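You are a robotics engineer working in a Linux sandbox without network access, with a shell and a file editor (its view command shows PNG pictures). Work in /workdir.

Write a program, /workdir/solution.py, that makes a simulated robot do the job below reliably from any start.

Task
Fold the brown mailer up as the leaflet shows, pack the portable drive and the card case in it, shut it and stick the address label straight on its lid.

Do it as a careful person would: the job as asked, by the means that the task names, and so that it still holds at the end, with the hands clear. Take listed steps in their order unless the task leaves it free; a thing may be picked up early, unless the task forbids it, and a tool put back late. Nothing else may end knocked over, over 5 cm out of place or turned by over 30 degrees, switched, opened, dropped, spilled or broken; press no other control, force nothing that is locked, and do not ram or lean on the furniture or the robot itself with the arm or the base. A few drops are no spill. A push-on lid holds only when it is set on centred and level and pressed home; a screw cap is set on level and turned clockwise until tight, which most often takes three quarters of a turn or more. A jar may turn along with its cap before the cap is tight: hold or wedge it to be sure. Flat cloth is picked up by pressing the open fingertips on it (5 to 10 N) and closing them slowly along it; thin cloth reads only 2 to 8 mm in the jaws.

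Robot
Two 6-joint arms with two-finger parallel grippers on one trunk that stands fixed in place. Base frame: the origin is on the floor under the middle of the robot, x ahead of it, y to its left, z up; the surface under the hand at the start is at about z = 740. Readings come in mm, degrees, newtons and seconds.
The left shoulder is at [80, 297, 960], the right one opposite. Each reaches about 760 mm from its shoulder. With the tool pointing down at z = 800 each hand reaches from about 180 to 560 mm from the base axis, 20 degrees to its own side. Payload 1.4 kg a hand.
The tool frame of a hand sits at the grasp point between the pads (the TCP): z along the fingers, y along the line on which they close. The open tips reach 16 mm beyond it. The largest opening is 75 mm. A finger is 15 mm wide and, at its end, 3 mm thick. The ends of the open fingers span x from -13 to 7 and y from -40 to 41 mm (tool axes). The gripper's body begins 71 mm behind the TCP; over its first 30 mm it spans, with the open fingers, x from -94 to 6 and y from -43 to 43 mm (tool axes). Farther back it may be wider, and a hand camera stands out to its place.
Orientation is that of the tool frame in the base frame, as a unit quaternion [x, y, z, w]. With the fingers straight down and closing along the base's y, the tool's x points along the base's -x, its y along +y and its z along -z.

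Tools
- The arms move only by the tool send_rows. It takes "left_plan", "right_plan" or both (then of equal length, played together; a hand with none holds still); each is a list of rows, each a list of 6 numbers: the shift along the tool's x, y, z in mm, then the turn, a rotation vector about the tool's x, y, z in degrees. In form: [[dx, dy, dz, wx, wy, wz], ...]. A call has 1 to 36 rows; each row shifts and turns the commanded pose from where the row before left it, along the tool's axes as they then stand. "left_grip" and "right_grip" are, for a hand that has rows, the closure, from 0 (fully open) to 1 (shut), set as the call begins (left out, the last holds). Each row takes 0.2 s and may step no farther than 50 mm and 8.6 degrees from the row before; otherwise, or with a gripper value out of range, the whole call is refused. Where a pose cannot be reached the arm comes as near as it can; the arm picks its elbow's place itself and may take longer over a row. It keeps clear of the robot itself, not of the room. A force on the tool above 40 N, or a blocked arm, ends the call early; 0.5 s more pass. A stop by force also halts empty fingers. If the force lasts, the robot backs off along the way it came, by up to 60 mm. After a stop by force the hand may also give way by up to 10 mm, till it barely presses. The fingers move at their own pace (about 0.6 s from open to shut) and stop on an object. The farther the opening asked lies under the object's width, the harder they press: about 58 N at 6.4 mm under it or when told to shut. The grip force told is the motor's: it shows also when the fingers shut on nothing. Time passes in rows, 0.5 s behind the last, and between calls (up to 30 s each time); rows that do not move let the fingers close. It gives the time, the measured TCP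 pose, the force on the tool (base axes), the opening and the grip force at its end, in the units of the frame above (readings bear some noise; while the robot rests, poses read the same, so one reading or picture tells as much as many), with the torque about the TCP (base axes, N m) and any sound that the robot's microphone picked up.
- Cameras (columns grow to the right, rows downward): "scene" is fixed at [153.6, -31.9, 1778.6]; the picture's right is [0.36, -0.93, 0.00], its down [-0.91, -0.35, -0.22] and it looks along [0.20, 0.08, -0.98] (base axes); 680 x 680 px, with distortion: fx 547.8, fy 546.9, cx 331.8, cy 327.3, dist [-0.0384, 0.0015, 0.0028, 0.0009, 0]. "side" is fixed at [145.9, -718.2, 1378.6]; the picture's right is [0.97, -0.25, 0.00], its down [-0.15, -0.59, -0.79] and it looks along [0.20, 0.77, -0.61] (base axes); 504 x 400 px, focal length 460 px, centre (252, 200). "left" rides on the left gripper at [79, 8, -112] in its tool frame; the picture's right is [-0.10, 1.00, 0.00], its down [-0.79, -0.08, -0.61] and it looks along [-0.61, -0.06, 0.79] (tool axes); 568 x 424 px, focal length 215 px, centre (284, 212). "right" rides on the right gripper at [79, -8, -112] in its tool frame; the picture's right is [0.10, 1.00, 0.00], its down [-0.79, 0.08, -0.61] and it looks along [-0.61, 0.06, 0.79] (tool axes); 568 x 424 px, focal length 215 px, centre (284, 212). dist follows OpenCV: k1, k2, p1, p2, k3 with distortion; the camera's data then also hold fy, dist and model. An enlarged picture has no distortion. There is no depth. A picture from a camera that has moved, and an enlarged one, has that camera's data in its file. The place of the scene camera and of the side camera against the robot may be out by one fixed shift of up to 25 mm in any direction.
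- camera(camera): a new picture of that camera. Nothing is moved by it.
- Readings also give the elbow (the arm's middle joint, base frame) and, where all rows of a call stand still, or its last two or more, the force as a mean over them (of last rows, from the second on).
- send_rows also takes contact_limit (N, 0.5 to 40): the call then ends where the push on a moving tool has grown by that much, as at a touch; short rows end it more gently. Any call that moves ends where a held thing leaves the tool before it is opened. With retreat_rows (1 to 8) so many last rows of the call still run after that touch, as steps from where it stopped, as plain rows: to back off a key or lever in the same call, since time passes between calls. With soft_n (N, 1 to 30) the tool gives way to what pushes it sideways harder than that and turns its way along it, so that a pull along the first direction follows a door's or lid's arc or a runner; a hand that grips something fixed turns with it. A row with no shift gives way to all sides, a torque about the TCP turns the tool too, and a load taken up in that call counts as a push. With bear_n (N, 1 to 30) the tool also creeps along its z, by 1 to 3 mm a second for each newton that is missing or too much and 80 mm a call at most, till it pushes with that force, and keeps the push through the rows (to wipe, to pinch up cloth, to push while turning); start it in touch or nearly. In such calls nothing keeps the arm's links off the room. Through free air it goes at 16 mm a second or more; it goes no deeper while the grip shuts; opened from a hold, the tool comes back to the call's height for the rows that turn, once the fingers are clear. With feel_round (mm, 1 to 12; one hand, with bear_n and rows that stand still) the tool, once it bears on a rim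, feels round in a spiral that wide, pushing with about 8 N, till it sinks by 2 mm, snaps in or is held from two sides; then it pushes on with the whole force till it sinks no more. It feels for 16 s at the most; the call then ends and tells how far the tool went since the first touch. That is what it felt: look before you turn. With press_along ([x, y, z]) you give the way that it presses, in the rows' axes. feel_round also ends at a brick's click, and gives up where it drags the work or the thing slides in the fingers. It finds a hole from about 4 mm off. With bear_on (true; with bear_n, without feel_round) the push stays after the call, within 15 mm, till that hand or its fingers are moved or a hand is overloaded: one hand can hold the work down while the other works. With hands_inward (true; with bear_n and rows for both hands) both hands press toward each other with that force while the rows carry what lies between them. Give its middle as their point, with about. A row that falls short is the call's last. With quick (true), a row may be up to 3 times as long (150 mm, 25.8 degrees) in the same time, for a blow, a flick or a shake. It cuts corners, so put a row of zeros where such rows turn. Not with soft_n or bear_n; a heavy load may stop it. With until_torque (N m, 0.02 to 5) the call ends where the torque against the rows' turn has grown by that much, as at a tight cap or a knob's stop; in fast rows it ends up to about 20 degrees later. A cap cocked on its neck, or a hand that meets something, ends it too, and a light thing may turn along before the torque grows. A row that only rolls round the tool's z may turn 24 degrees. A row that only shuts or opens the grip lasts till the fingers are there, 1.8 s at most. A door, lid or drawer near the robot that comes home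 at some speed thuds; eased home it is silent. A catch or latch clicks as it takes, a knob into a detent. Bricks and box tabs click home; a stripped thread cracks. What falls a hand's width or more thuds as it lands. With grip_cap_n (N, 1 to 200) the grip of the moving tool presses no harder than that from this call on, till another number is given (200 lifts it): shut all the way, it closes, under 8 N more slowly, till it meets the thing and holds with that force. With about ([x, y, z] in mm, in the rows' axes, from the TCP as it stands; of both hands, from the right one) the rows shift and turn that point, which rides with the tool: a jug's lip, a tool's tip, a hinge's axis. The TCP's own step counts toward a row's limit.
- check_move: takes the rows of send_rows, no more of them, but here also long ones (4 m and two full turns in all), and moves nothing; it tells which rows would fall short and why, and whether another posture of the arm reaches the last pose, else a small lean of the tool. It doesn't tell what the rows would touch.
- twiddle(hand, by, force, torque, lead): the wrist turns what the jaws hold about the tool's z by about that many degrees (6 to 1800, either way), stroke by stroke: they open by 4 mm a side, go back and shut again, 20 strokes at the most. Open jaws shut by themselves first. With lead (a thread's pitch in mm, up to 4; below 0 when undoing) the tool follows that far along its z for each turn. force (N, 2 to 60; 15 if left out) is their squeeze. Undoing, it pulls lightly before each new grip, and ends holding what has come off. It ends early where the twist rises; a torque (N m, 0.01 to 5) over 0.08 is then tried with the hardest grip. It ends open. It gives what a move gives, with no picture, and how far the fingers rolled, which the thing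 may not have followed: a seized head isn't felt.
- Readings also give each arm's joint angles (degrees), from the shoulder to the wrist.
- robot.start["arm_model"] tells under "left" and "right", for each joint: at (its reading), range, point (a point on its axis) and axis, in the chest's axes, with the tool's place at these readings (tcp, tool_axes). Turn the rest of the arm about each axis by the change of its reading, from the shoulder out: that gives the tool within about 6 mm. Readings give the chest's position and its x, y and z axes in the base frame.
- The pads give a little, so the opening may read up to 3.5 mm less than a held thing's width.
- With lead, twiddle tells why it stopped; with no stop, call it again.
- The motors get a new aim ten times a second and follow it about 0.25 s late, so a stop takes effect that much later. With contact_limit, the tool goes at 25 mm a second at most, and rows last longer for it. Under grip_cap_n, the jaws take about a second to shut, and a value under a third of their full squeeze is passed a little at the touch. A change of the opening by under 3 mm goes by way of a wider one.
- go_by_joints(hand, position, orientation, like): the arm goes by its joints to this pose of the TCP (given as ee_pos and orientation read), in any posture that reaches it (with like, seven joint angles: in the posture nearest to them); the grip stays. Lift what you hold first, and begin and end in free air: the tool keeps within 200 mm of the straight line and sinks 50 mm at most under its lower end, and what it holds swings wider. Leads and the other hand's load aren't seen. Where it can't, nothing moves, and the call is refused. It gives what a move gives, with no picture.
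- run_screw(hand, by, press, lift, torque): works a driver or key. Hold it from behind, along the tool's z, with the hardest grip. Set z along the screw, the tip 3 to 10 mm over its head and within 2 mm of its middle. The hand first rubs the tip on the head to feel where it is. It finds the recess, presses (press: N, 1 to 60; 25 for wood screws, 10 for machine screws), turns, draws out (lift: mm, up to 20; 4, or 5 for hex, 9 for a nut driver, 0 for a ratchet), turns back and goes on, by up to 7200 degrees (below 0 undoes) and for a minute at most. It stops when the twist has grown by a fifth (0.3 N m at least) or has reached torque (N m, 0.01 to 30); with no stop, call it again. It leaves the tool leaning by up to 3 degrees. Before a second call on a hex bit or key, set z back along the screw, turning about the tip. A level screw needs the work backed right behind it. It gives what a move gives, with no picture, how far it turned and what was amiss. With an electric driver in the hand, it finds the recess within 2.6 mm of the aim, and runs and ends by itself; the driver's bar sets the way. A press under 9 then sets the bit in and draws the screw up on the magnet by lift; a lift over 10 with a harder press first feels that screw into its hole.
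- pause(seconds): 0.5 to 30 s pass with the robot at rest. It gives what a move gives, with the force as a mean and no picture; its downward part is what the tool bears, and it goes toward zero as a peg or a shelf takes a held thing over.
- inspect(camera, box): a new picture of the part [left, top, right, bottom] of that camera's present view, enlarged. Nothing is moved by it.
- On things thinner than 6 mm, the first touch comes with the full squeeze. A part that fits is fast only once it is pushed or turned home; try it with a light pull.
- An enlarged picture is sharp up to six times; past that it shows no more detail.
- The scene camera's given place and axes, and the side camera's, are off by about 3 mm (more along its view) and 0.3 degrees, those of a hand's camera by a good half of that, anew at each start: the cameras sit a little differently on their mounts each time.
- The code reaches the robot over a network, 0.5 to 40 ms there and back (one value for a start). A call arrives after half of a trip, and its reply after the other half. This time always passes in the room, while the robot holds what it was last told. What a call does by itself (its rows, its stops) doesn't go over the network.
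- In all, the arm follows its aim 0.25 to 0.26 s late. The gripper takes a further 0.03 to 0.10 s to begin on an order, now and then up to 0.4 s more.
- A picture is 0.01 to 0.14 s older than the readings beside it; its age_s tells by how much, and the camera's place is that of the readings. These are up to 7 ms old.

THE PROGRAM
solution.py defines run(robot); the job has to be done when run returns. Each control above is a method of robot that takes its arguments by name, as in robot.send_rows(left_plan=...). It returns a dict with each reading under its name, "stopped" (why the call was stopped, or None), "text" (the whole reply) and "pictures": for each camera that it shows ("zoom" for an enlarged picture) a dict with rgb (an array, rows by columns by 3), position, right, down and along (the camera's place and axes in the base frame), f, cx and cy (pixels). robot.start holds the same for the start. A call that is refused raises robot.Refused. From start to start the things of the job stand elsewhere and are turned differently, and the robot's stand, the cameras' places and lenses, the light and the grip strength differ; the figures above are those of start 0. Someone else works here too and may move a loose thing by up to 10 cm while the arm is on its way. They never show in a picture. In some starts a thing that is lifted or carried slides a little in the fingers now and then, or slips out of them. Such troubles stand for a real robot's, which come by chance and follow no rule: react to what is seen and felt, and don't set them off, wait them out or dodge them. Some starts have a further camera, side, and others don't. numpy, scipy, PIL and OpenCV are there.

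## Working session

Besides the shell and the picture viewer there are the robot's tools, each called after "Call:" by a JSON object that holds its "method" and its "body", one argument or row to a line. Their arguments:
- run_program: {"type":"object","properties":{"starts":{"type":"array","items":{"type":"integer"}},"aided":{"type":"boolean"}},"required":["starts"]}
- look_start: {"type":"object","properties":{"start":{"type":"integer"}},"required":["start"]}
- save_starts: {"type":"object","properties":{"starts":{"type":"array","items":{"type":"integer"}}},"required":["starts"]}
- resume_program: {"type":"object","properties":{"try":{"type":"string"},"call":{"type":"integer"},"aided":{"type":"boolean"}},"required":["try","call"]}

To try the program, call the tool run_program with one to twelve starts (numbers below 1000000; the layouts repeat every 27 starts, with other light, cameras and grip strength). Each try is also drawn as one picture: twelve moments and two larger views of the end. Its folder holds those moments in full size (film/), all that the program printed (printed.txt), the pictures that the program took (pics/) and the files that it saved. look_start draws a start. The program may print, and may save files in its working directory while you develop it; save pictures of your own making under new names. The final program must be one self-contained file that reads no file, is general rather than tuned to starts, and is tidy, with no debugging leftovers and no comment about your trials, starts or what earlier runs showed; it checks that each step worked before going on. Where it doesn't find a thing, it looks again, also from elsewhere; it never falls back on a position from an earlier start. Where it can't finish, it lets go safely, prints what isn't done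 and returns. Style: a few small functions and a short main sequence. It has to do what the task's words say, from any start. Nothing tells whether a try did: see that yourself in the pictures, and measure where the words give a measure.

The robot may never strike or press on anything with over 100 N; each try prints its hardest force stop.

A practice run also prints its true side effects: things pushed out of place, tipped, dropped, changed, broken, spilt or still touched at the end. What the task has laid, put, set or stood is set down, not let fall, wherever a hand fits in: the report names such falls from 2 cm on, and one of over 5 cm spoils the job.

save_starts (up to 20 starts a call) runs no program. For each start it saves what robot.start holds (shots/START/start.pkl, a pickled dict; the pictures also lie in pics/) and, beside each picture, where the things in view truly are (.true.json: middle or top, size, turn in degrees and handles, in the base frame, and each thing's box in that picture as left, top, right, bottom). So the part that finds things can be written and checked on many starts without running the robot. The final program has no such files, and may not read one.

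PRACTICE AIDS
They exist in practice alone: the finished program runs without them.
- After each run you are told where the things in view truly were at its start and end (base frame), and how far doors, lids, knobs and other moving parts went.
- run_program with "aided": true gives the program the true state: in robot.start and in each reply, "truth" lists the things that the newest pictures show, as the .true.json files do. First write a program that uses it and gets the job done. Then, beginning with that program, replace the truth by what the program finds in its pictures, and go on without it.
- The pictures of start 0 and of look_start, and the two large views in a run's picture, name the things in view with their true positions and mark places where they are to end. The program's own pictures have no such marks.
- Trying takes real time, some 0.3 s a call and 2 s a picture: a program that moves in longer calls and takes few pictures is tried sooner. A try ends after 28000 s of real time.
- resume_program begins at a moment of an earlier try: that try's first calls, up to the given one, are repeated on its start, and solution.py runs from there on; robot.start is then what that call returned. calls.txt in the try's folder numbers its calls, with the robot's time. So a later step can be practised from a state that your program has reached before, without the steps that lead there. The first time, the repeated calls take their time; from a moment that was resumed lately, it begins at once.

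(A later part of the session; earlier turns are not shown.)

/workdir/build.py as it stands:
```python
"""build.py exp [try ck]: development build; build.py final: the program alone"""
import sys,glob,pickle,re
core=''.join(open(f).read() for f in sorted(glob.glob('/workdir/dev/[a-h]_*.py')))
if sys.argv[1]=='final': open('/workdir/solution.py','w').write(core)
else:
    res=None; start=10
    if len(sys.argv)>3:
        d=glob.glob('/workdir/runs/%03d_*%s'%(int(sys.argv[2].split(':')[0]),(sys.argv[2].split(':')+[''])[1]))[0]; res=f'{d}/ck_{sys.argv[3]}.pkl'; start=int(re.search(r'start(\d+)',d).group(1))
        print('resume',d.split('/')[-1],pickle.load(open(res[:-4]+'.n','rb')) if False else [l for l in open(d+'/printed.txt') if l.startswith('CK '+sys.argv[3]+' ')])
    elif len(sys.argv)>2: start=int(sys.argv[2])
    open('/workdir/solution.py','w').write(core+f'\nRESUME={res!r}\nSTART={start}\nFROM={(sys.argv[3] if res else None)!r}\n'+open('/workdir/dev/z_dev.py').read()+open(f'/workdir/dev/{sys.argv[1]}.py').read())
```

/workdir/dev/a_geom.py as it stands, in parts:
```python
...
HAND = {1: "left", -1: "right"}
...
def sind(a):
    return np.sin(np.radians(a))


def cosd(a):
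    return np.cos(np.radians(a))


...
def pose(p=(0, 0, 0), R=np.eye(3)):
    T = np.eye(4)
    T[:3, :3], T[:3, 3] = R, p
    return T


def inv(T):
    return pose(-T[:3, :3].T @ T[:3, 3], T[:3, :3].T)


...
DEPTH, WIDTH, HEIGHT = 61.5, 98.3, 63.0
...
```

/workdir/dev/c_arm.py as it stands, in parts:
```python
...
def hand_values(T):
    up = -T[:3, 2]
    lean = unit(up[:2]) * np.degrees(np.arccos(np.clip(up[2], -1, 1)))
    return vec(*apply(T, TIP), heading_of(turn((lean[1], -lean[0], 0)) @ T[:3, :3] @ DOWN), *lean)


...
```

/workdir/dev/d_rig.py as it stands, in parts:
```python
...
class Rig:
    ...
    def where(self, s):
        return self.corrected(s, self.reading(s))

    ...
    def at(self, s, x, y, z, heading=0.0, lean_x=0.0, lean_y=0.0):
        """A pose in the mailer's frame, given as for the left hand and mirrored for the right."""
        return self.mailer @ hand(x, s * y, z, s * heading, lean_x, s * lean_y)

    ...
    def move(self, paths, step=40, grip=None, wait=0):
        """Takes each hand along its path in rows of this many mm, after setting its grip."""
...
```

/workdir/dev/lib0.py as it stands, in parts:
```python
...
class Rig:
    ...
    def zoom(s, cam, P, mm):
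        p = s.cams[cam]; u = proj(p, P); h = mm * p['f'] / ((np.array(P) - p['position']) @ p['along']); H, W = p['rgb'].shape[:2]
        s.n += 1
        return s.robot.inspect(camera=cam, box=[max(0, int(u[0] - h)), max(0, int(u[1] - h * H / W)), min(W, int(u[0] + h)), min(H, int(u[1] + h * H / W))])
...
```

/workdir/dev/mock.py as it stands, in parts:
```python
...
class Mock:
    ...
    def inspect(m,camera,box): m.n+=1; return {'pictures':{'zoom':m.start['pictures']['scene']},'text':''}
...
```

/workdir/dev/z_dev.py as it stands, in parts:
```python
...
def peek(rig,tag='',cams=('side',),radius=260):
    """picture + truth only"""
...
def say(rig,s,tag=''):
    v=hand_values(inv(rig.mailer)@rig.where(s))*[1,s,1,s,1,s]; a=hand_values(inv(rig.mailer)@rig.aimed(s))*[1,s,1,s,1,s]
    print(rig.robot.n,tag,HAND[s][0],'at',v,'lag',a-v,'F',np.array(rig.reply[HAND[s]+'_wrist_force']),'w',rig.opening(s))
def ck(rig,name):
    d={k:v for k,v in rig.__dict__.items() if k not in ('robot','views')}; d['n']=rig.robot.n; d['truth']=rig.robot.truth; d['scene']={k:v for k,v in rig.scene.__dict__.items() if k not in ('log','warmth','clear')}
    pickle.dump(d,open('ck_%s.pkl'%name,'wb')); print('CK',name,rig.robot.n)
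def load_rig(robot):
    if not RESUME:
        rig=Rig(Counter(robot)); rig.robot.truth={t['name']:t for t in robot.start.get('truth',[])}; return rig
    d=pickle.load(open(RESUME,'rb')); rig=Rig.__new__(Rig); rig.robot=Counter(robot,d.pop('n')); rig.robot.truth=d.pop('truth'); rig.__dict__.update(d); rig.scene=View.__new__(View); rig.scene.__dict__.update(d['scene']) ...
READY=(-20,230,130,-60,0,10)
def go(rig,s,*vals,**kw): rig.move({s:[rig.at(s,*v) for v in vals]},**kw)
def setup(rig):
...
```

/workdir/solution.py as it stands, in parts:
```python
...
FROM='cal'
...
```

View /workdir/start0/pics/000_scene.png

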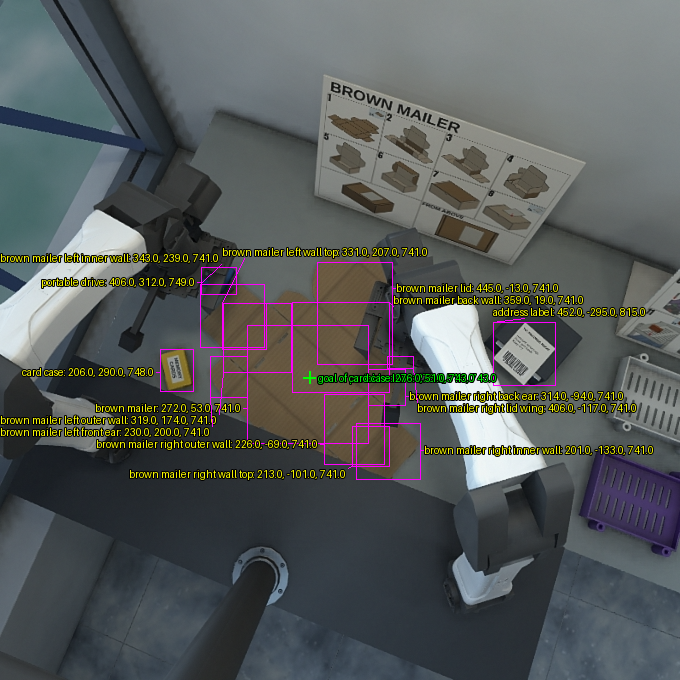

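View /workdir/start0/pics/000_side.png

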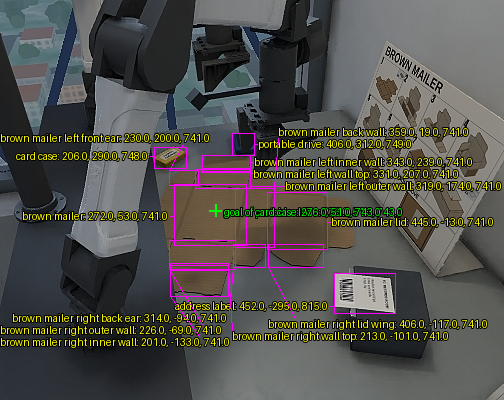

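```bash
cd /workdir; cat dev/mock.py dev/design.py dev/util.py v.py; ls runs; cat runs/020*/printed.txt | tail -50; cat shots/10/pics/000_scene.true.json | head -c 5000
```

```text
"""kinematic dry run of solution.py: catches python errors, joint limits and near misses"""
import sys,pickle,numpy as np,os,copy
src=open('/workdir/solution.py').read(); G={}; os.makedirs('/tmp/mock',exist_ok=True); os.chdir('/tmp/mock'); exec(compile(src,'solution.py','exec'),G); globals().update({k:v for k,v in G.items() if not k.startswith('__')})
exec(open('/workdir/dev/util.py').read())
class Mock:
    class Refused(Exception): pass
    def __init__(m):
        m.start=pickle.load(open(f'/workdir/shots/{START}/start.pkl','rb')); m.start['truth']=list(shot_truth(START)[1].values())
        m.r=dict(pickle.load(open(RESUME,'rb'))['reply'] if RESUME else m.start); m.r['text']=''; m.r.pop('pictures',None); m.t=0
        m.T={s:pose(m.r[h+'_ee_pos'],Rotation.from_quat(m.r[h+'_orientation']).as_matrix()) for s,h in HAND.items()}; m.n=0
    def out(m):
        for s,h in HAND.items(): m.r[h+'_ee_pos']=m.T[s][:3,3].tolist(); m.r[h+'_orientation']=Rotation.from_matrix(m.T[s][:3,:3]).as_quat().tolist()
        return dict(m.r)
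    def send_rows(m,**k):
        from scipy.spatial import cKDTree
        n=max(len(v) for a,v in k.items() if a.endswith('plan')); assert n<=36; m.t+=n*.2+.5; m.n+=1; worst={}
        for i in range(n):
            for s,h in HAND.items():
                if h+'_grip' in k: m.r[h+'_grip_width']=75*(1-k[h+'_grip'])
                if h+'_plan' in k:
                    r=np.array(k[h+'_plan'][i]); assert np.linalg.norm(r[:3])<=50 and np.linalg.norm(r[3:])<=8.6,r
                    m.T[s]=m.T[s]@pose(r[:3],turn(r[3:]))
            C={s:cloud(s,m.T[s],m.r[HAND[s]+'_grip_width']) for s in HAND}
            d={'hands':cKDTree(C[1]).query(C[-1],distance_upper_bound=60)[0].min()}
            for s in HAND:
                P=C[s][:NH[s]]; d['slab'+HAND[s][0]]=np.linalg.norm(np.maximum(np.c_[P[:,0]-150,abs(P[:,1])-400,P[:,2]-897],0),axis=1).min(); d['room'+HAND[s][0]]=joint_room(s,[m.T[s]])[0]*2
                far=np.linalg.norm(P-m.T[s][:3,3],axis=1)>60; d['table'+HAND[s][0]]=P[far,2].min()-740
            for a,v in d.items(): worst[a]=min(worst.get(a,1e9),v)
        bad={a:round(v) for a,v in worst.items() if v<14}
        if bad: print('  NEAR',sys._getframe(3).f_code.co_name,sys._getframe(3).f_lineno,bad)
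        return m.out()
    def camera(m,camera): m.n+=1; return {'pictures':{camera:m.start['pictures'].get(camera,m.start['pictures']['scene'])},'text':''}
    def inspect(m,camera,box): m.n+=1; return {'pictures':{'zoom':m.start['pictures']['scene']},'text':''}
    def pause(m,seconds): m.t+=seconds; return m.out()
d=open('/workdir/dev/design.py').read(); exec(d[d.index('from scipy.spatial import ConvexHull'):d.index('FIELD={}')]); NH={}
def cloud(s,T,w):
    P=apply(T,hand_cloud(s,int(round(w/15))*15)[::4]); NH[s]=len(P); F=joint_frames(s,T)
    return np.vstack([P]+[apply(F[i],[(x,y,z) for z in np.arange(0,L,25) for x in (-r,r) for y in (-r,r)]) for i,L,r in ((2,252,34),(3,100,32))])
def fake_look(rig,cameras,*a,guesses=({},),**k): rig.angles.update(guesses[0]); rig.views=[]; return 1.0
G['Rig'].look=fake_look; G['peek']=lambda *a,**k:None; G['say']=lambda *a,**k:None; G['MOCK']=True
m=Mock(); G['run'](m); print('mock ok: %.0f s, %d calls'%(m.t,m.n))
import glob
for f in sorted(glob.glob('/workdir/dev/[a-h]_*.py'))+['/workdir/dev/util.py']: exec(open(f).read())
from scipy.spatial import ConvexHull
def surface(part,sp):
    H=ConvexHull(part+np.random.default_rng(0).normal(0,1e-3,part.shape)); out=[]
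    for a,b,c in part[H.simplices]:
        n=int(max(np.linalg.norm(a-b),np.linalg.norm(a-c),np.linalg.norm(b-c))/sp)+1
        out+=[a+(b-a)*i/n+(c-a)*j/n for i in range(n+1) for j in range(n+1-i)]
    out=np.array(out); _,k=np.unique((out/sp).round(),axis=0,return_index=True); return out[k]
_c={}
def hand_cloud(s,w):
    if (s,w) not in _c:
        T=hand(400,0,800); P=[apply(inv(T),p) for p in arm_parts(s,T,w)[:8]]
        _c[s,w]=np.vstack([surface(p,sp) for p,sp in zip(P,(4,9,4,9,12,16,10,9))])
    return _c[s,w]
def link_cloud(s,T): return np.vstack([surface(p,30) for p in arm_parts(s,T,0)[9:]])
FIELD={}
for n,p in PANELS.items():
    m=np.ones((900,900),np.uint8); cv2.fillPoly(m,[(p[3][:,:2]+400).round().astype(np.int32)],0); FIELD[n]=cv2.distanceTransform(m,cv2.DIST_L2,5)
def panel_dist(P,angles,names=None):
    poses=folded(angles); out={}
    for n in names or PANELS:
        q=apply(inv(poses[n]),P); i=np.clip(q[...,:2]+400.5,0,899).astype(int)
        out[n]=np.hypot(FIELD[n][i[...,1],i[...,0]],q[...,2]-HALF)-HALF
    return out
def clearance(s,T,B,angles,w=0,tip=20):
    """clearances of the hand (tool pose T, world) apart from its last `tip` mm"""
    C=hand_cloud(s,w); C=C[C[:,2]<16-tip]; P=apply(T,C); Q=apply(inv(B),P)
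    d={k:v.min() for k,v in panel_dist(Q,angles).items()}; d['table']=Q[:,2].min()
    d['slab']=np.linalg.norm(np.maximum(P-[150,400,897],0),axis=1).min()
    return d
def render(B,angles,hands,eye,look,f=700,size=(480,400),extra=()):
    z=unit(vec(*look)-eye); x=unit(np.cross(z,Z)); R=np.stack([x,np.cross(z,x),z],1); Ci=inv(B@pose(eye,R))
    W,H=size; im=np.full((H,W,3),235,np.uint8); zb=np.full((H,W),1e9); tris=[]
    poses=folded(angles)
    for n,p in PANELS.items(): tris.append((apply(B@poses[n],p[3]),(60,130,190)))
    parts=[(p,(90,90,90) if s>0 else (130,90,70)) for s,T,w in hands for p in arm_parts(s,T,w)]+[(p,(60,60,200)) for p in extra]
    for p,col in parts:
        for t in p[ConvexHull(p+np.random.default_rng(0).normal(0,1e-3,p.shape)).simplices]: tris.append((t,col))
    yy,xx=np.mgrid[:H,:W]; ray=np.stack([(xx-W/2)/f,(yy-H/2)/f,xx*0+1],-1)
    for t,col in tris:
        q=apply(Ci,t)
        if q[:,2].min()<30: continue
        n=unit(np.cross(q,np.roll(q,-1,0)).sum(0)); px=(q[:,:2]/q[:,2:]*f+[W/2,H/2]).astype(np.int32)
        m=np.zeros((H,W),np.uint8); cv2.fillPoly(m,[px],1)
        if len(t)>3: cv2.polylines(m,[px],True,2)
        k=m>0; d=(n@q[0])/(ray[k]@n+1e-9); d=np.clip(d,q[:,2].min(),q[:,2].max()); ok=d<zb[k]; idx=tuple(a[ok] for a in np.nonzero(k))
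        zb[idx]=d[ok]; im[idx]=np.clip(np.array(col)*(0.6+0.7*abs(n@unit(vec(.3,.6,.7))))*np.where(m[idx]==2,0.4,1)[:,None],0,255)
    return im
def search(s,B,way,w=0,tip=20,alist=range(-150,91,15),leanmax=60,want=12,prefer=None,other=None,ignore=()):
    """way: list of (tip xyz, angles); Viterbi over orientations"""
    O=np.array([(a,lx,ly) for a in alist for lx in range(-60,61,10) for ly in range(-60,61,10) if np.hypot(lx,ly)<=leanmax],float)
    R=np.array([hand(0,0,0,s*a,lx,s*ly) for a,lx,ly in O]); C=hand_cloud(s,w); C=C[C[:,2]<16-tip][::3]; costs=[]
    for k,(p,ang) in enumerate(way):
        T=R.copy(); T[:,:3,3]+=vec(*p)*[1,s,1]; room=joint_room(s,B@T); ok=room>3
        Q=C@T[ok,:3,:3].transpose(0,2,1)+T[ok,None,:3,3]
        d=np.min([v.min(1) for n,v in panel_dist(Q,ang).items() if n not in ignore]+[Q[...,2].min(1)],0)
        P=apply(B,Q); d=np.minimum(d,np.linalg.norm(np.maximum(P-[150,400,897],0),axis=2).min(1)-10)
        if other is not None:
            from scipy.spatial import cKDTree
            d=np.minimum(d,cKDTree(other).query(P[:,::3],distance_upper_bound=40)[0].min(1)-10)
        c=np.full(len(O),1e4); c[ok]=np.maximum(want-d,0)**2*2+np.maximum(15-room[ok],0)**2*.5+np.hypot(O[ok,1],O[ok,2])*.05+(d<0)*200
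        if prefer: c+=prefer(k,O)
        costs.append(c)
    D=((O[:,None]-O[None])**2).sum(2)*0.01; tot=costs[0]; back=[]
    for c in costs[1:]: M=tot[None]+D; back.append(M.argmin(1)); tot=c+M.min(1)
    i=[tot.argmin()]
    for b in back[::-1]: i.append(b[i[-1]])
    res=[np.r_[p,O[j]] for (p,_),j in zip(way,i[::-1])]
    show(s,B,res,[a for _,a in way],w,tip); return res
def mh(s,v): return hand(*(np.array(v,float)*[1,s,1,s,1,s]))
def nm(k): return k if isinstance(k,str) else ''.join(w[0] for w in k[0].split())+('L' if k[1]>0 else 'R')
def show(s,B,vals,angs,w=0,tip=20):
    for v,ang in zip(vals,angs):
        T=B@mh(s,v); d=clearance(s,T,B,ang,w,tip); k=sorted(d,key=d.get)[:3]
        print(np.round(v).astype(int),'room %.0f'%joint_room(s,[T])[0],joints_for(s,T[None])[0].round().astype(int),' '.join('%s %.0f'%(nm(n),d[n]) for n in k))
import json,glob,pickle,sys,os
np.set_printoptions(precision=1, suppress=True, linewidth=200)
def loadpic(f):
    p=json.load(open(f[:-4]+'.json')); p={k:(np.array(v) if isinstance(v,list) else v) for k,v in p.items()}; p['rgb']=cv2.imread(f)[...,::-1].copy(); return p
def true_box(things):
    seen={t['name']:t for t in things}
    m=seen['brown mailer']; a=m['yaw']+90; A=[];B=[]
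    return on_table(*m['centre'][:2],a)
def shot_truth(s):
    th=[]
    for f in glob.glob(f'/workdir/shots/{s}/pics/*.true.json'): th+=json.load(open(f))['things']
    seen={t['name']:t for t in th}
    C={'back wall':(93.2,0),'front wall':(-92.7,0),'lid':(184.5,0)}
    for s_,n in ((1,'left '),(-1,'right ')):
        C.update({n+'back ear':(91.7,122.5*s_),n+'front ear':(-91.7,122.5*s_),n+'inner wall':(0,199.1*s_),n+'outer wall':(0,130*s_),n+'wall top':(0,164.9*s_),n+'lid wing':(185.8,110.2*s_)})
    A=[(0,0)];B=[seen['brown mailer']['centre'][:2]]
    for k,v in C.items():
        if 'brown mailer '+k in seen: A.append(v);B.append(seen['brown mailer '+k]['centre'][:2])
    A=np.array(A,float);B=np.array(B);a=A-A.mean(0);b=B-B.mean(0)
    h=np.degrees(np.arctan2(np.sum(a[:,0]*b[:,1]-a[:,1]*b[:,0]),np.sum(a*b)))
    c=B.mean(0)-turn(Z*h)[:2,:2]@A.mean(0)
    return on_table(*c,h),seen
def draw(view,T,angles,im=None,col=(0,255,0),scale=1):
    im=cv2.resize(view.rgb[...,::-1].copy(),None,fx=scale,fy=scale,interpolation=cv2.INTER_CUBIC) if im is None else im
    poses=folded(angles)
    for n,p in PANELS.items():
        q=(view.pixels(apply(T@poses[n],p[3]))+.5)*scale-.5
        cv2.polylines(im,[(np.clip(q,-5000,5000)*16).astype(np.int32)],True,col,1,cv2.LINE_AA,4)
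    return im
def tile(ims,cols,out='/workdir/m.png'):
    h=max(i.shape[0] for i in ims); w=max(i.shape[1] for i in ims)
    M=np.zeros(((len(ims)+cols-1)//cols*h,cols*w,3),np.uint8)
    for k,i in enumerate(ims): M[k//cols*h:k//cols*h+i.shape[0],k%cols*w:k%cols*w+i.shape[1]]=i
    cv2.imwrite(out,M)
"""v.py run pattern cols scale: montage of a run's saved pictures"""
import sys,glob,cv2,numpy as np
d=sorted(glob.glob('/workdir/runs/%03d_*%s'%(int(sys.argv[1].split(':')[0]),(sys.argv[1].split(':')+[''])[1])))[0]
fs=sum([sorted(glob.glob(d+'/'+p+'.jpg')) for p in sys.argv[2].split(',')],[]); cols=int(sys.argv[3]); W=int(sys.argv[4]); ims=[]
for f in fs:
    i=cv2.imread(f); i=cv2.resize(i,None,fx=W/i.shape[1],fy=W/i.shape[1],interpolation=cv2.INTER_AREA); cv2.putText(i,f.split('/')[-1][:-4],(3,14),0,0.45,(0,255,255),1); ims.append(i)
rows=[ims[k:k+cols] for k in range(0,len(ims),cols)]
M=np.vstack([np.hstack([np.pad(i,((0,max(j.shape[0] for j in r)-i.shape[0]),(0,0),(0,0))) for i in r]+[np.zeros((max(j.shape[0] for j in r),W*(cols-len(r)),3),np.uint8)]) for r in rows])
cv2.imwrite('/workdir/m.png',M)
003_start0
004_start2
005_start10
006_start10
007_start10
008_start10
009_start10
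010_start10
011_start10
012_start10
013_start14
014_start10
015_start10
016_start10
016_start15
016_start4
017_start10
017_start15
018_start10
019_start10
020_start10
24 land l at [ -0.  201.3   5.4  -0.1  -0.1  11.8] lag [ 0.  -0.6 -1.   0.2  0.1  0.3] F [-1.3  0.9  2.2] w 74.7
25 push l at [ -1.2 189.5   2.7  -1.1  -0.    6.8] lag [  1.3 -21.8   2.7   1.1   0.1   5.2] F [-0.6  7.9  0.8] w 75.0
26 lift l at [ -1.4 169.7  51.3  -1.    0.2   9.8] lag [  1.4 -10.4   2.1   1.   -0.2   2.2] F [ 2.1 -0.4 -0.6] w 74.7
27 left  box [395.9 -43.7  -0.3] true 397 -44 741 0 t0 
29 left free  box [395.9 -43.7  -0.3] true 397 -44 741 0 t0 
34 land l at [193.8 114.8   6.9  -0.1 -24.8  12.2] lag [-0.2 -1.5 -2.9  0.2 -0.1 -0.2] F [-3.5  0.9  5.6] w 74.7
35 push l at [194.2 101.7   3.8  -0.2 -24.9   7.4] lag [ -0.6 -21.4   1.3   0.2  -0.    4.6] F [-3.3  6.2  4.7] w 75.0
36 lift l at [194.2  73.1  47.6  -0.2 -25.3  11. ] lag [-0.7 -4.3  3.5  0.2  0.4  1. ] F [-1.8  1.9 -0.3] w 74.8
37 wing  box [395.9 -43.7  -0.3] true 399 -44 741 -3 t0 
39 wing free  box [395.9 -43.7  -0.3] true 399 -44 741 -3 t0 
45 land l at [-97.   50.9   9.  -89.8 -12.1  14.8] lag [ 1.4  0.1 -4.9 -0.2  0.2  0.2] F [-2.4  2.2 17.1] w 74.7
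46 push l at [-92.3  53.2   3.5 -88.4  -4.8  15.4] lag [29.6 -2.2  1.6 -1.6 -7.1 -0.4] F [-9.  -0.1 12.6] w 75.0
47 lift l at [-54.8  52.2  41.2 -89.8 -11.   15. ] lag [ 3.7 -1.1  1.9 -0.2 -0.9 -0. ] F [ 0.7  0.  -0.5] w 74.7
48 front  box [395.9 -43.7  -0.3] true 401 -43 741 -3 t0 
50 front free  box [395.9 -43.7  -0.3] true 401 -43 741 -3 t0 
56 land r at [  0.  201.5   6.2  -0.   -0.1  12. ] lag [-0.1 -0.9 -1.6  0.   0.1 -0. ] F [0.3 0.8 0.2] w 74.8
57 push r at [ -1.2 186.9   2.7  -1.    0.    7.4] lag [  1.1 -19.2   2.8   1.   -0.    4.6] F [ 0.  -7.   0.8] w 74.8
58 lift r at [ -0.2 176.3  49.7  -0.8  -0.4   7.6] lag [  0.1 -17.    3.9   0.7   0.4   4.4] F [ 1.  -3.8 -1.2] w 74.8
59 right  box [395.9 -43.7  -0.3] true 401 -43 741 -3 t0 oR=0/10 tR=-0/12 iR=-0/12
61 right free  box [395.9 -43.7  -0.3] true 401 -43 741 -3 t0 oR=10/1 tR=12/-1 iR=12/-1
{"time_s": 0.0, "things": [{"name": "brown mailer", "centre": [397.0, -44.0, 741.0], "size": [196.0, 123.0, 3.0], "yaw": -90.0, "tilt": 0, "foot_top_z": [740.0, 743.0], "box": [295, 323, 373, 405]}, {"name": "portable drive", "centre": [362.0, 283.0, 749.0], "size": [92.0, 54.0, 18.0], "yaw": -15.0, "tilt": 0, "foot_top_z": [740.0, 758.0], "box": [187, 294, 232, 339]}, {"name": "brown mailer inside", "top": [401.0, -44.0, 743.0], "size": [152.0, 96.0], "yaw": -90.0}, {"name": "card case", "centre": [584.0, 210.0, 748.0], "size": [72.0, 46.0, 17.0], "yaw": 147.0, "tilt": 0, "foot_top_z": [740.0, 757.0], "box": [267, 230, 303, 262]}, {"name": "address label", "centre": [527.0, -394.0, 815.0], "size": [70.0, 90.0, 0.0], "yaw": -88.0, "tilt": 0, "foot_top_z": [814.0, 816.0], "box": [510, 355, 558, 410]}, {"name": "brown mailer right front ear", "centre": [304.0, -166.0, 741.0], "handles": [[308.0, -188.0, 741.0]], "moves": "turns",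 "axis": [-1.0, 0.01, 0.0], "pivot": [302.0, -139.0, 741.0], "now": -0.0, "shut_open": [90.0, 0.0], "box": [364, 424, 386, 446]}, {"name": "brown mailer front wall", "centre": [304.0, -44.0, 741.0], "moves": "turns", "axis": [0.01, 1.0, 0.0], "pivot": [335.0, -44.0, 741.0], "now": 0.0, "shut_open": [90.0, 0.0], "box": [283, 373, 371, 441]}, {"name": "brown mailer right outer wall", "centre": [396.0, -174.0, 741.0], "moves": "turns", "axis": [-1.0, 0.01, 0.0], "pivot": [396.0, -142.0, 741.0], "now": 0.0, "shut_open": [90.0, 0.0]}, {"name": "brown mailer right wall top", "centre": [396.0, -209.0, 741.0], "moves": "turns", "axis": [-1.0, 0.01, 0.0], "pivot": [396.0, -205.0, 741.0], "now": 0.0, "shut_open": [90.0, 0.0]}, {"name": "brown mailer right inner wall", "centre": [395.0, -243.0, 741.0], "handles": [[395.0, -267.0, 741.0]], "moves": "turns", "axis": [-1.0, 0.01, 0.0], "pivot": [396.0, -212.0, 741.0], "now": 0.0, "shut_open": [90.0, 0.0], "box": [439, 383, 456, 419]}, {"name": "brown mailer right back ear", "centre": [488.0, -167.0, 741.0], "handles": [[483.0, -189.0, 741.0]], "moves": "turns", "axis": [-1.0, 0.01, 0.0], "pivot": [490.0, -140.0, 741.0], "now": 0.0, "shut_open": [90.0, 0.0], "box": [414, 339, 433, 365]}, {"name": "brown mailer back wall", "centre": [490.0, -45.0, 741.0], "moves": "turns", "axis": [-0.01, -1.0, 0.0], "pivot": [458.0, -45.0, 741.0], "now": -0.0, "shut_open": [90.0, 0.0], "box": [323, 300, 381, 348]}, {"name": "brown mailer left front ear", "centre": [306.0, 79.0, 741.0], "handles": [[310.0, 101.0, 741.0]], "moves": "turns", "axis": [1.0, -0.01, 0.0], "pivot": [303.0, 51.0, 741.0], "now": -0.0, "shut_open": [90.0, 0.0], "box": [264, 364, 296, 399]}, {"name": "brown mailer left outer wall", "centre": [397.0, 86.0, 741.0], "moves": "turns",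 "axis": [1.0, -0.01, 0.0], "pivot": [397.0, 54.0, 741.0], "now": 0.0, "shut_open": [90.0, 0.0], "box": [269, 311, 321, 372]}, {"name": "brown mailer left wall top", "centre": [397.0, 121.0, 741.0], "moves": "turns", "axis": [1.0, -0.01, 0.0], "pivot": [397.0, 117.0, 741.0], "now": 0.0, "shut_open": [90.0, 0.0], "box": [268, 311, 295, 359]}, {"name": "brown mailer right lid wing", "centre": [581.0, -156.0, 741.0], "handles": [[594.0, -178.0, 741.0]], "moves": "turns", "axis": [-1.0, 0.01, 0.0], "pivot": [579.0, -132.0, 741.0], "now": 0.0, "shut_open": [90.0, 0.0], "box": [413, 292, 449, 336]}]}
```

```bash
cd /workdir; ls runs/003_start0/pics runs/004_start2/pics runs/005_start10/pics | head -80; ls runs/003_start0 runs/004_start2
```

```text
runs/003_start0/pics:
000_left.json
000_left.png
000_right.json
000_right.png
000_scene.json
000_scene.png
000_side.json
000_side.png
003_zoom.json
003_zoom.png
004_zoom.json
004_zoom.png
005_zoom.json
005_zoom.png
006_zoom.json
006_zoom.png
007_zoom.json
007_zoom.png
008_zoom.json
008_zoom.png
009_zoom.json
009_zoom.png
010_scene.json
010_scene.png

runs/004_start2/pics:
000_left.json
000_left.png
000_right.json
000_right.png
000_scene.json
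000_scene.png
000_side.json
000_side.png
003_zoom.json
003_zoom.png
004_zoom.json
004_zoom.png
005_zoom.json
005_zoom.png
006_zoom.json
006_zoom.png
008_zoom.json
008_zoom.png
009_zoom.json
009_zoom.png
010_right.json
010_right.png

runs/005_start10/pics:
000_left.json
000_left.png
000_right.json
000_right.png
000_scene.json
000_scene.png
000_side.json
000_side.png
runs/003_start0:
calls.txt
film
film.png
pics
printed.txt
solution.py

runs/004_start2:
calls.txt
film
film.png
pics
printed.txt
solution.py
```

```bash
cd /workdir; python3 -c "
import cv2,glob,numpy as np
fs=sorted(glob.glob('runs/003_start0/pics/*zoom.png'))
ims=[cv2.resize(cv2.imread(f),(330,330)) for f in fs]
for f in fs: print(f,cv2.imread(f).shape)
while len(ims)%4: ims.append(ims[0]*0)
cv2.imwrite('m.png',np.vstack([np.hstack(ims[i:i+4]) for i in range(0,len(ims),4)]))
"
```

```text
runs/003_start0/pics/003_zoom.png (680, 680, 3)
runs/003_start0/pics/004_zoom.png (680, 680, 3)
runs/003_start0/pics/005_zoom.png (680, 680, 3)
runs/003_start0/pics/006_zoom.png (680, 680, 3)
runs/003_start0/pics/007_zoom.png (680, 680, 3)
runs/003_start0/pics/008_zoom.png (400, 504, 3)
runs/003_start0/pics/009_zoom.png (400, 504, 3)
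```

View /workdir/m.png

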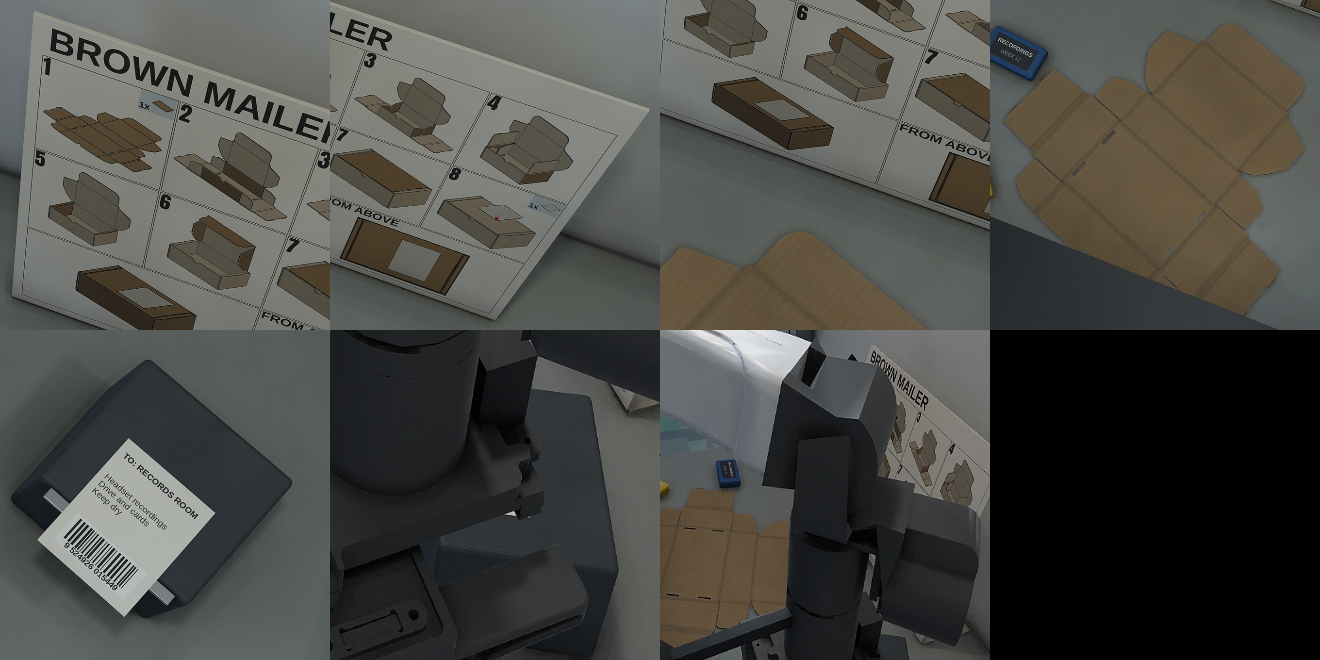

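```bash
cd /workdir; cat > dev/x2.py <<'EOF'
def hold(rig,s,u,v,a=-60,lx=-10,ly=25):
    go(rig,s,(u,v,50,a,lx,ly),(u,v,10,a,lx,ly),grip=1); go(rig,s,(u,v,-2,a,lx,ly),step=8)
def tr(rig,s,tag,pic=True):
    R=rig.robot
    if pic and not globals().get('MOCK'):
        im=R.inspect(camera=HAND[s],box=[300,148,380,208])['pictures']['zoom']['rgb'][...,::-1].astype(np.float32)
        cv2.imwrite('r%03d_%s.jpg'%(R.n,tag),np.clip(im*110/im.mean(),0,255).astype(np.uint8))
    f=hand_values(inv(rig.mailer)@rig.where(s)@pose((0,37.5*s,0)))*[1,s,1,s,1,s]
    t={k[13:]:(v.get('now'),v['centre'][2]) for k,v in R.fresh.items() if 'left' in k and 'wall' in k}; R.fresh={}
    print(R.n,tag,f,'F',np.array(rig.reply[HAND[s]+'_wrist_force']),t)
def run(robot):
    rig=load_rig(robot)
    if not FROM: setup(rig); ck(rig,'cal')
    hold(rig,-1,0,20); s=1
    def P(d,h,lean): return rig.at(s,0,228.3-d,h,0,0,lean)@pose((0,-37.5*s,0))
    for lean,deep in ((14,-5),(22,-4)):
        rig.move({s:[P(-9,90,lean),P(-9,12,lean)]},grip=0); tr(rig,s,'above')
        rig.move({s:[P(-7,0,lean)]},step=6); tr(rig,s,'h0')
        rig.move({s:[P(-7,-2,lean)]},step=6); tr(rig,s,'h-2',False)
        rig.move({s:[P(24,-2,lean)]},step=8); tr(rig,s,'push')
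        rig.move({s:[P(24,deep-3,lean)]},step=8); tr(rig,s,'down')
        rig.move({s:[P(24,-2,lean)]},step=8); tr(rig,s,'up',False)
        for h in (0,2,4,6,8,12):
            rig.move({s:[P(24,h,lean)]}); tr(rig,s,'h%d'%h)
        rig.move({s:[P(-20,15,lean),P(-20,90,lean)]})
EOF
python3 build.py x2 18 cal && python3 dev/mock.py | tail -3
```

```text
resume 018_start10 ['CK cal 20\n']
46 h8 [ -2.2 206.2   6.6   0.1   0.1  22. ] F [ 1.5 -0.3 -0.5] {}
47 h12 [ -2.2 206.1  10.6   0.1   0.1  22. ] F [ 1.5 -0.3 -0.5] {}
mock ok: 27 s, 28 calls
```

Call:
{"method": "resume_program", "body": {
  "try": "018_start10",
  "call": 20,
  "aided": true
}}

```text
start 10: the program ran to its end; ended at 62 s after 48 calls; force stops 0; side effects: rp box is still touched; picture: runs/021_start10/film.png
truly, at the start (base frame, mm): brown mailer middle [397.0, -44.0, 741.0], turned -90.0 degrees; portable drive middle [362.0, 283.0, 749.0], turned -15.0 degrees; brown mailer inside top [401.0, -44.0, 743.0], turned -90.0 degrees; card case middle [584.0, 210.0, 748.0], turned 147.0 degrees; address label middle [527.0, -394.0, 815.0], turned -88.0 degrees; brown mailer right front ear middle [304.0, -166.0, 741.0], turned to -0.0 degrees (shut 90.0, open 0.0); brown mailer front wall middle [304.0, -44.0, 741.0], turned to 0.0 degrees (shut 90.0, open 0.0); brown mailer right outer wall middle [396.0, -174.0, 741.0], turned to 0.0 degrees (shut 90.0, open 0.0); brown mailer right wall top middle [396.0, -209.0, 741.0], turned to 0.0 degrees (shut 90.0, open 0.0); brown mailer right inner wall middle [395.0, -243.0, 741.0], turned to 0.0 degrees (shut 90.0, open 0.0); brown mailer right back ear middle [488.0, -167.0, 741.0], turned to 0.0 degrees (shut 90.0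, open 0.0); brown mailer back wall middle [490.0, -45.0, 741.0], turned to -0.0 degrees (shut 90.0, open 0.0); brown mailer left front ear middle [306.0, 79.0, 741.0], turned to -0.0 degrees (shut 90.0, open 0.0); brown mailer left outer wall middle [397.0, 86.0, 741.0], turned to 0.0 degrees (shut 90.0, open 0.0); brown mailer left wall top middle [397.0, 121.0, 741.0], turned to 0.0 degrees (shut 90.0, open 0.0); brown mailer right lid wing middle [581.0, -156.0, 741.0], turned to 0.0 degrees (shut 90.0, open 0.0)
truly, at the end (base frame, mm): brown mailer middle [397.0, -44.0, 741.0], turned -90.0 degrees; portable drive middle [362.0, 283.0, 749.0], turned -15.0 degrees; brown mailer inside top [401.0, -44.0, 743.0], turned -90.0 degrees; card case middle [584.0, 210.0, 748.0], turned 147.0 degrees; address label middle [527.0, -394.0, 815.0], turned -88.0 degrees; brown mailer front wall middle [304.0, -44.0, 741.0], turned to 0.0 degrees (shut 90.0, open 0.0); brown mailer back wall middle [490.0, -45.0, 741.0], turned to 0.0 degrees (shut 90.0, open 0.0); brown mailer right outer wall middle [396.0, -174.0, 741.0], turned to 0.0 degrees (shut 90.0, open 0.0); brown mailer left inner wall middle [398.0, 155.0, 743.0], turned to 1.1 degrees (shut 90.0, open 0.0); brown mailer left wall top middle [398.0, 121.0, 742.0], turned to 1.0 degrees (shut 90.0, open 0.0); brown mailer right front ear middle [304.0, -166.0, 742.0], turned to 0.0 degrees (shut 90.0, open 0.0); brown mailer right back ear middle [488.0, -167.0, 742.0], turned to 0.0 degrees (shut 90.0, open 0.0); brown mailer right wall top middle [396.0, -209.0, 742.0], turned to -0.0 degrees (shut 90.0, open 0.0); brown mailer left outer wall middle [397.0, 86.0, 742.0], turned to 0.1 degrees (shut 90.0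, open 0.0); brown mailer right inner wall middle [396.0, -243.0, 742.0], turned to -0.0 degrees (shut 90.0, open 0.0); brown mailer left back ear middle [489.0, 78.0, 742.0], turned to 0.0 degrees (shut 90.0, open 0.0)
truly, parts that move: brown mailer right front ear turns from 90 (shut) to 0 (open) degrees: -0 at the start, -0 to -0 on the way, 0 at the end; brown mailer front wall turns from 90 (shut) to 0 (open) degrees: 0 at the start, 0 to 0 on the way, 0 at the end; brown mailer right outer wall turns from 90 (shut) to 0 (open) degrees: 0 at the start, 0 to 0 on the way, 0 at the end; brown mailer right wall top turns from 90 (shut) to 0 (open) degrees: 0 at the start, 0 to 0 on the way, -0 at the end; brown mailer right inner wall turns from 90 (shut) to 0 (open) degrees: 0 at the start, 0 to 0 on the way, -0 at the end; brown mailer right back ear turns from 90 (shut) to 0 (open) degrees: 0 at the start, 0 to 0 on the way, 0 at the end; brown mailer back wall turns from 90 (shut) to 0 (open) degrees: -0 at the start, -0 to -0 on the way, 0 at the end; brown mailer left front ear turns from 90 (shut) to 0 (open) degrees: -0 at the start, -0 to -0 on the way, 0 at the end
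.9  6.5 -1.2] {'left inner wall': (-0.0, 742.0), 'left wall top': (-0.0, 742.0), 'left outer wall': (0.6, 742.0)}
38 h4 [  0.4 226.6   2.   -1.1  -0.2   8.4] F [ 2.8  7.5 -0.2] {'left inner wall': (-0.0, 744.0), 'left wall top': (-0.0, 743.0), 'left outer wall': (1.5, 742.0)}
40 h6 [  0.4 226.4   4.3  -1.1  -0.2   8.4] F [ 3.5  6.2 -0.6] {'left inner wall': (0.2, 746.0), 'left wall top': (0.5, 744.0), 'left outer wall': (2.3, 743.0)}
42 h8 [  0.4 227.    5.7  -1.1  -0.2   8.4] F [ 0.4  6.1 -0.7] {'left inner wall': (0.8, 747.0), 'left wall top': (1.1, 744.0), 'left outer wall': (2.3, 743.0)}
44 h12 [  0.3 226.7   9.   -1.1  -0.2   8.4] F [ 0.7  6.7 -0.9] {'left inner wall': (2.1, 749.0), 'left wall top': (2.3, 745.0), 'left outer wall': (2.5, 743.0)}
47 above [  0.5 237.8  14.4   0.2  -0.2  21.8] F [ 0.5 -0.2  0.7] {'left inner wall': (1.1, 743.0), 'left wall top': (1.0, 742.0), 'left outer wall': (0.1, 742.0)}
49 h0 [  0.6 237.    1.1   0.1  -0.   21.8] F [-0.6 -0.7  1. ] {'left inner wall': (1.1, 743.0), 'left wall top': (1.0, 742.0), 'left outer wall': (0.1, 742.0)}
50 h-2 [ -0.  237.   -1.9  -0.1   0.1  21.8] F [-1.1  0.3 -0.2] {}
52 push [ -0.4 226.6  -2.2  -0.5  -0.3  16.8] F [2.6 7.5 7.8] {'left inner wall': (1.1, 743.0), 'left wall top': (1.0, 742.0), 'left outer wall': (0.1, 742.0)}
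54 down [ -0.9 226.5  -3.4  -0.4  -0.1  16.6] F [ 1.9  9.8 15.6] {'left inner wall': (1.1, 743.0), 'left wall top': (1.0, 742.0), 'left outer wall': (0.1, 742.0)}
55 up [ -0.5 226.7  -2.2  -0.4  -0.2  16.7] F [1.4 8.5 9.1] {}
57 h0 [ -0.4 226.5  -1.8  -0.4  -0.2  16.6] F [0.2 8.8 4.1] {'left inner wall': (1.1, 743.0), 'left wall top': (1.0, 742.0), 'left outer wall': (0.1, 742.0)}
59 h2 [ -0.2 226.5  -1.3  -0.5  -0.2  16.7] F [1.2 8.7 2.4] {'left inner wall': (1.1, 743.0), 'left wall top': (1.0, 742.0), 'left outer wall': (0.1, 742.0)}
61 h4 [  0.1 226.5  -0.   -0.5  -0.2  16.7] F [ 3.1  5.7 -1.1] {'left inner wall': (1.1, 744.0), 'left wall top': (1.0, 742.0), 'left outer wall': (0.6, 742.0)}
63 h6 [  0.  226.3   1.2  -0.5  -0.2  16.5] F [ 1.   7.4 -0.8] {'left inner wall': (1.1, 745.0), 'left wall top': (1.0, 743.0), 'left outer wall': (1.1, 742.0)}
65 h8 [  0.1 226.3   3.1  -0.5  -0.2  16.5] F [-0.1  7.  -0.9] {'left inner wall': (1.1, 746.0), 'left wall top': (1.0, 744.0), 'left outer wall': (1.8, 743.0)}
67 h12 [  0.3 226.5   7.5  -0.6  -0.3  16.5] F [ 0.9  6.5 -1.2] {'left inner wall': (1.8, 749.0), 'left wall top': (2.1, 745.0), 'left outer wall': (2.9, 743.0)}
```

```bash
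cd /workdir; head -12 runs/021*/printed.txt | cut -c1-200; python3 v.py 21 'r*' 6 250
```

```text
24 above [  1.3 238.2  13.4  -0.2  -0.   13.8] F [-0.9 -0.3  0.4] {'left inner wall': (-0.0, 742.0), 'left wall top': (-0.0, 741.0), 'left outer wall': (0.0, 741.0)}
26 h0 [  0.3 236.9   0.9  -0.1   0.2  13.8] F [-1.   0.4  0.7] {'left inner wall': (-0.0, 742.0), 'left wall top': (-0.0, 741.0), 'left outer wall': (0.0, 741.0)}
27 h-2 [  0.7 236.6  -1.1  -0.2   0.2  13.8] F [ 0.7 -0.4  0.9] {}
29 push [  0.  226.9  -2.   -1.   -0.2   8.6] F [-0.9  8.4  2.1] {'left inner wall': (-0.0, 741.0), 'left wall top': (-0.0, 742.0), 'left outer wall': (0.0, 741.0)}
31 down [ -0.5 227.1  -3.5  -1.    0.    8.4] F [ 0.4  8.4 12.8] {'left inner wall': (-0.0, 741.0), 'left wall top': (-0.0, 741.0), 'left outer wall': (0.0, 741.0)}
32 up [ -0.  226.8  -2.3  -1.   -0.1   8.4] F [-0.5  7.5  3.1] {}
34 h0 [  0.2 226.6  -1.8  -1.   -0.1   8.4] F [0.  7.5 0.2] {'left inner wall': (-0.0, 742.0), 'left wall top': (-0.0, 742.0), 'left outer wall': (0.0, 742.0)}
36 h2 [  0.5 226.7  -0.2  -1.1  -0.2   8.4] F [ 2.9  6.5 -1.2] {'left inner wall': (-0.0, 742.0), 'left wall top': (-0.0, 742.0), 'left outer wall': (0.6, 742.0)}
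38 h4 [  0.4 226.6   2.   -1.1  -0.2   8.4] F [ 2.8  7.5 -0.2] {'left inner wall': (-0.0, 744.0), 'left wall top': (-0.0, 743.0), 'left outer wall': (1.5, 742.0)}
40 h6 [  0.4 226.4   4.3  -1.1  -0.2   8.4] F [ 3.5  6.2 -0.6] {'left inner wall': (0.2, 746.0), 'left wall top': (0.5, 744.0), 'left outer wall': (2.3, 743.0)}
42 h8 [  0.4 227.    5.7  -1.1  -0.2   8.4] F [ 0.4  6.1 -0.7] {'left inner wall': (0.8, 747.0), 'left wall top': (1.1, 744.0), 'left outer wall': (2.3, 743.0)}
44 h12 [  0.3 226.7   9.   -1.1  -0.2   8.4] F [ 0.7  6.7 -0.9] {'left inner wall': (2.1, 749.0), 'left wall top': (2.3, 745.0), 'left outer wall': (2.5, 743.0)}
```

View /workdir/m.png

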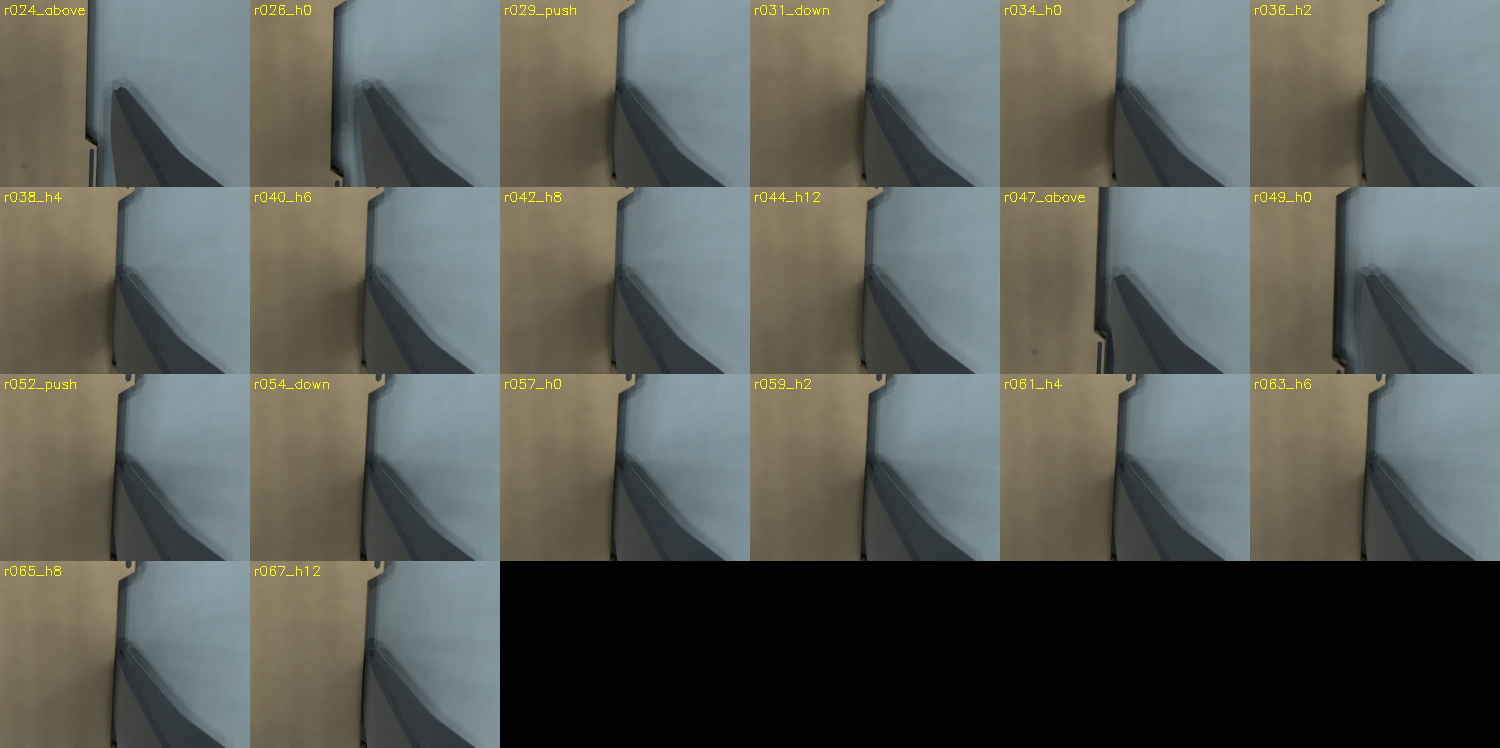

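```bash
cd /workdir; cat > dev/x2.py <<'EOF'
def hold(rig,s,u,v,a=-60,lx=-10,ly=25):
    go(rig,s,(u,v,50,a,lx,ly),(u,v,10,a,lx,ly),grip=1); go(rig,s,(u,v,-3,a,lx,ly),step=8)
def tr(rig,s,tag,cam=None):
    if not globals().get('MOCK'): say(rig,s,tag); peek(rig,'   ',[cam or s])
def run(robot):
    rig=load_rig(robot)
    if not FROM: setup(rig); ck(rig,'cal')
    hold(rig,-1,20,40,-60,10,32); s=1; L=62.2
    def P(t,push,h=0,lean=-22): return rig.at(s,-DEPTH-L*cosd(t)-3+push,45,L*sind(t)+h,-90,lean,15)
    rig.move({s:[P(0,-6,90),P(0,-6,12)]},grip=1); rig.move({s:[P(0,-6,-4)]},step=6); tr(rig,s,'land')
    rig.move({s:[P(0,32,-4)]},step=10); tr(rig,s,'push')
    rig.move({s:[P(0,32,6)]},step=1.5); tr(rig,s,'h6')
    for t in (15,25,35,45):
        rig.move({s:[P(t,34)]},step=4); tr(rig,s,'t%d'%t)
    rig.move({s:[P(45,0),P(25,-8),P(12,-12)]},step=10); tr(rig,s,'free')
    def Q(t,push,r=50,lean=-22): return rig.at(s,-DEPTH-r*cosd(t)-3*sind(t)+push*sind(t),45,r*sind(t)-3*cosd(t),-90,lean,15)
    rig.move({s:[Q(10,10,62,-30),Q(30,12,58,-30),Q(50,14,54,-30),Q(70,14,52)]},step=8); tr(rig,s,'70')
    for t in (90,110,130,150,165,175):
        rig.move({s:[Q(t,14,50,min(-22+(t-70)/3,0))]},step=8); tr(rig,s,'%d'%t)
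    rig.move({s:[Q(t,0,50,0) for t in (150,120,90,70)]},step=15); tr(rig,s,'free'); go(rig,1,READY); peek(rig,'',['scene'])
EOF
python3 build.py x2 18 cal && python3 dev/mock.py | tail -12
```

```text
resume 018_start10 ['CK cal 20\n']
  NEAR run 602 {'slabl': 9}
  NEAR run 602 {'slabl': 4}
  NEAR run 603 {'slabl': 13}
  NEAR run 607 {'slabl': 5}
  NEAR run 609 {'slabl': 0}
mock ok: 29 s, 20 calls
```

```bash
cd /workdir; sed -i 's/Q(10,10,62,-30),Q(30,12,58,-30),Q(50,14,54,-30)/Q(10,10,62,-22),Q(30,12,58,-24),Q(50,14,54,-24)/' dev/x2.py; python3 build.py x2 18 cal && python3 dev/mock.py | tail -12
```

```text
resume 018_start10 ['CK cal 20\n']
  NEAR run 602 {'slabl': 9}
  NEAR run 602 {'slabl': 4}
  NEAR run 603 {'slabl': 13}
  NEAR run 607 {'slabl': 5}
  NEAR run 609 {'slabl': 9}
mock ok: 29 s, 20 calls
```

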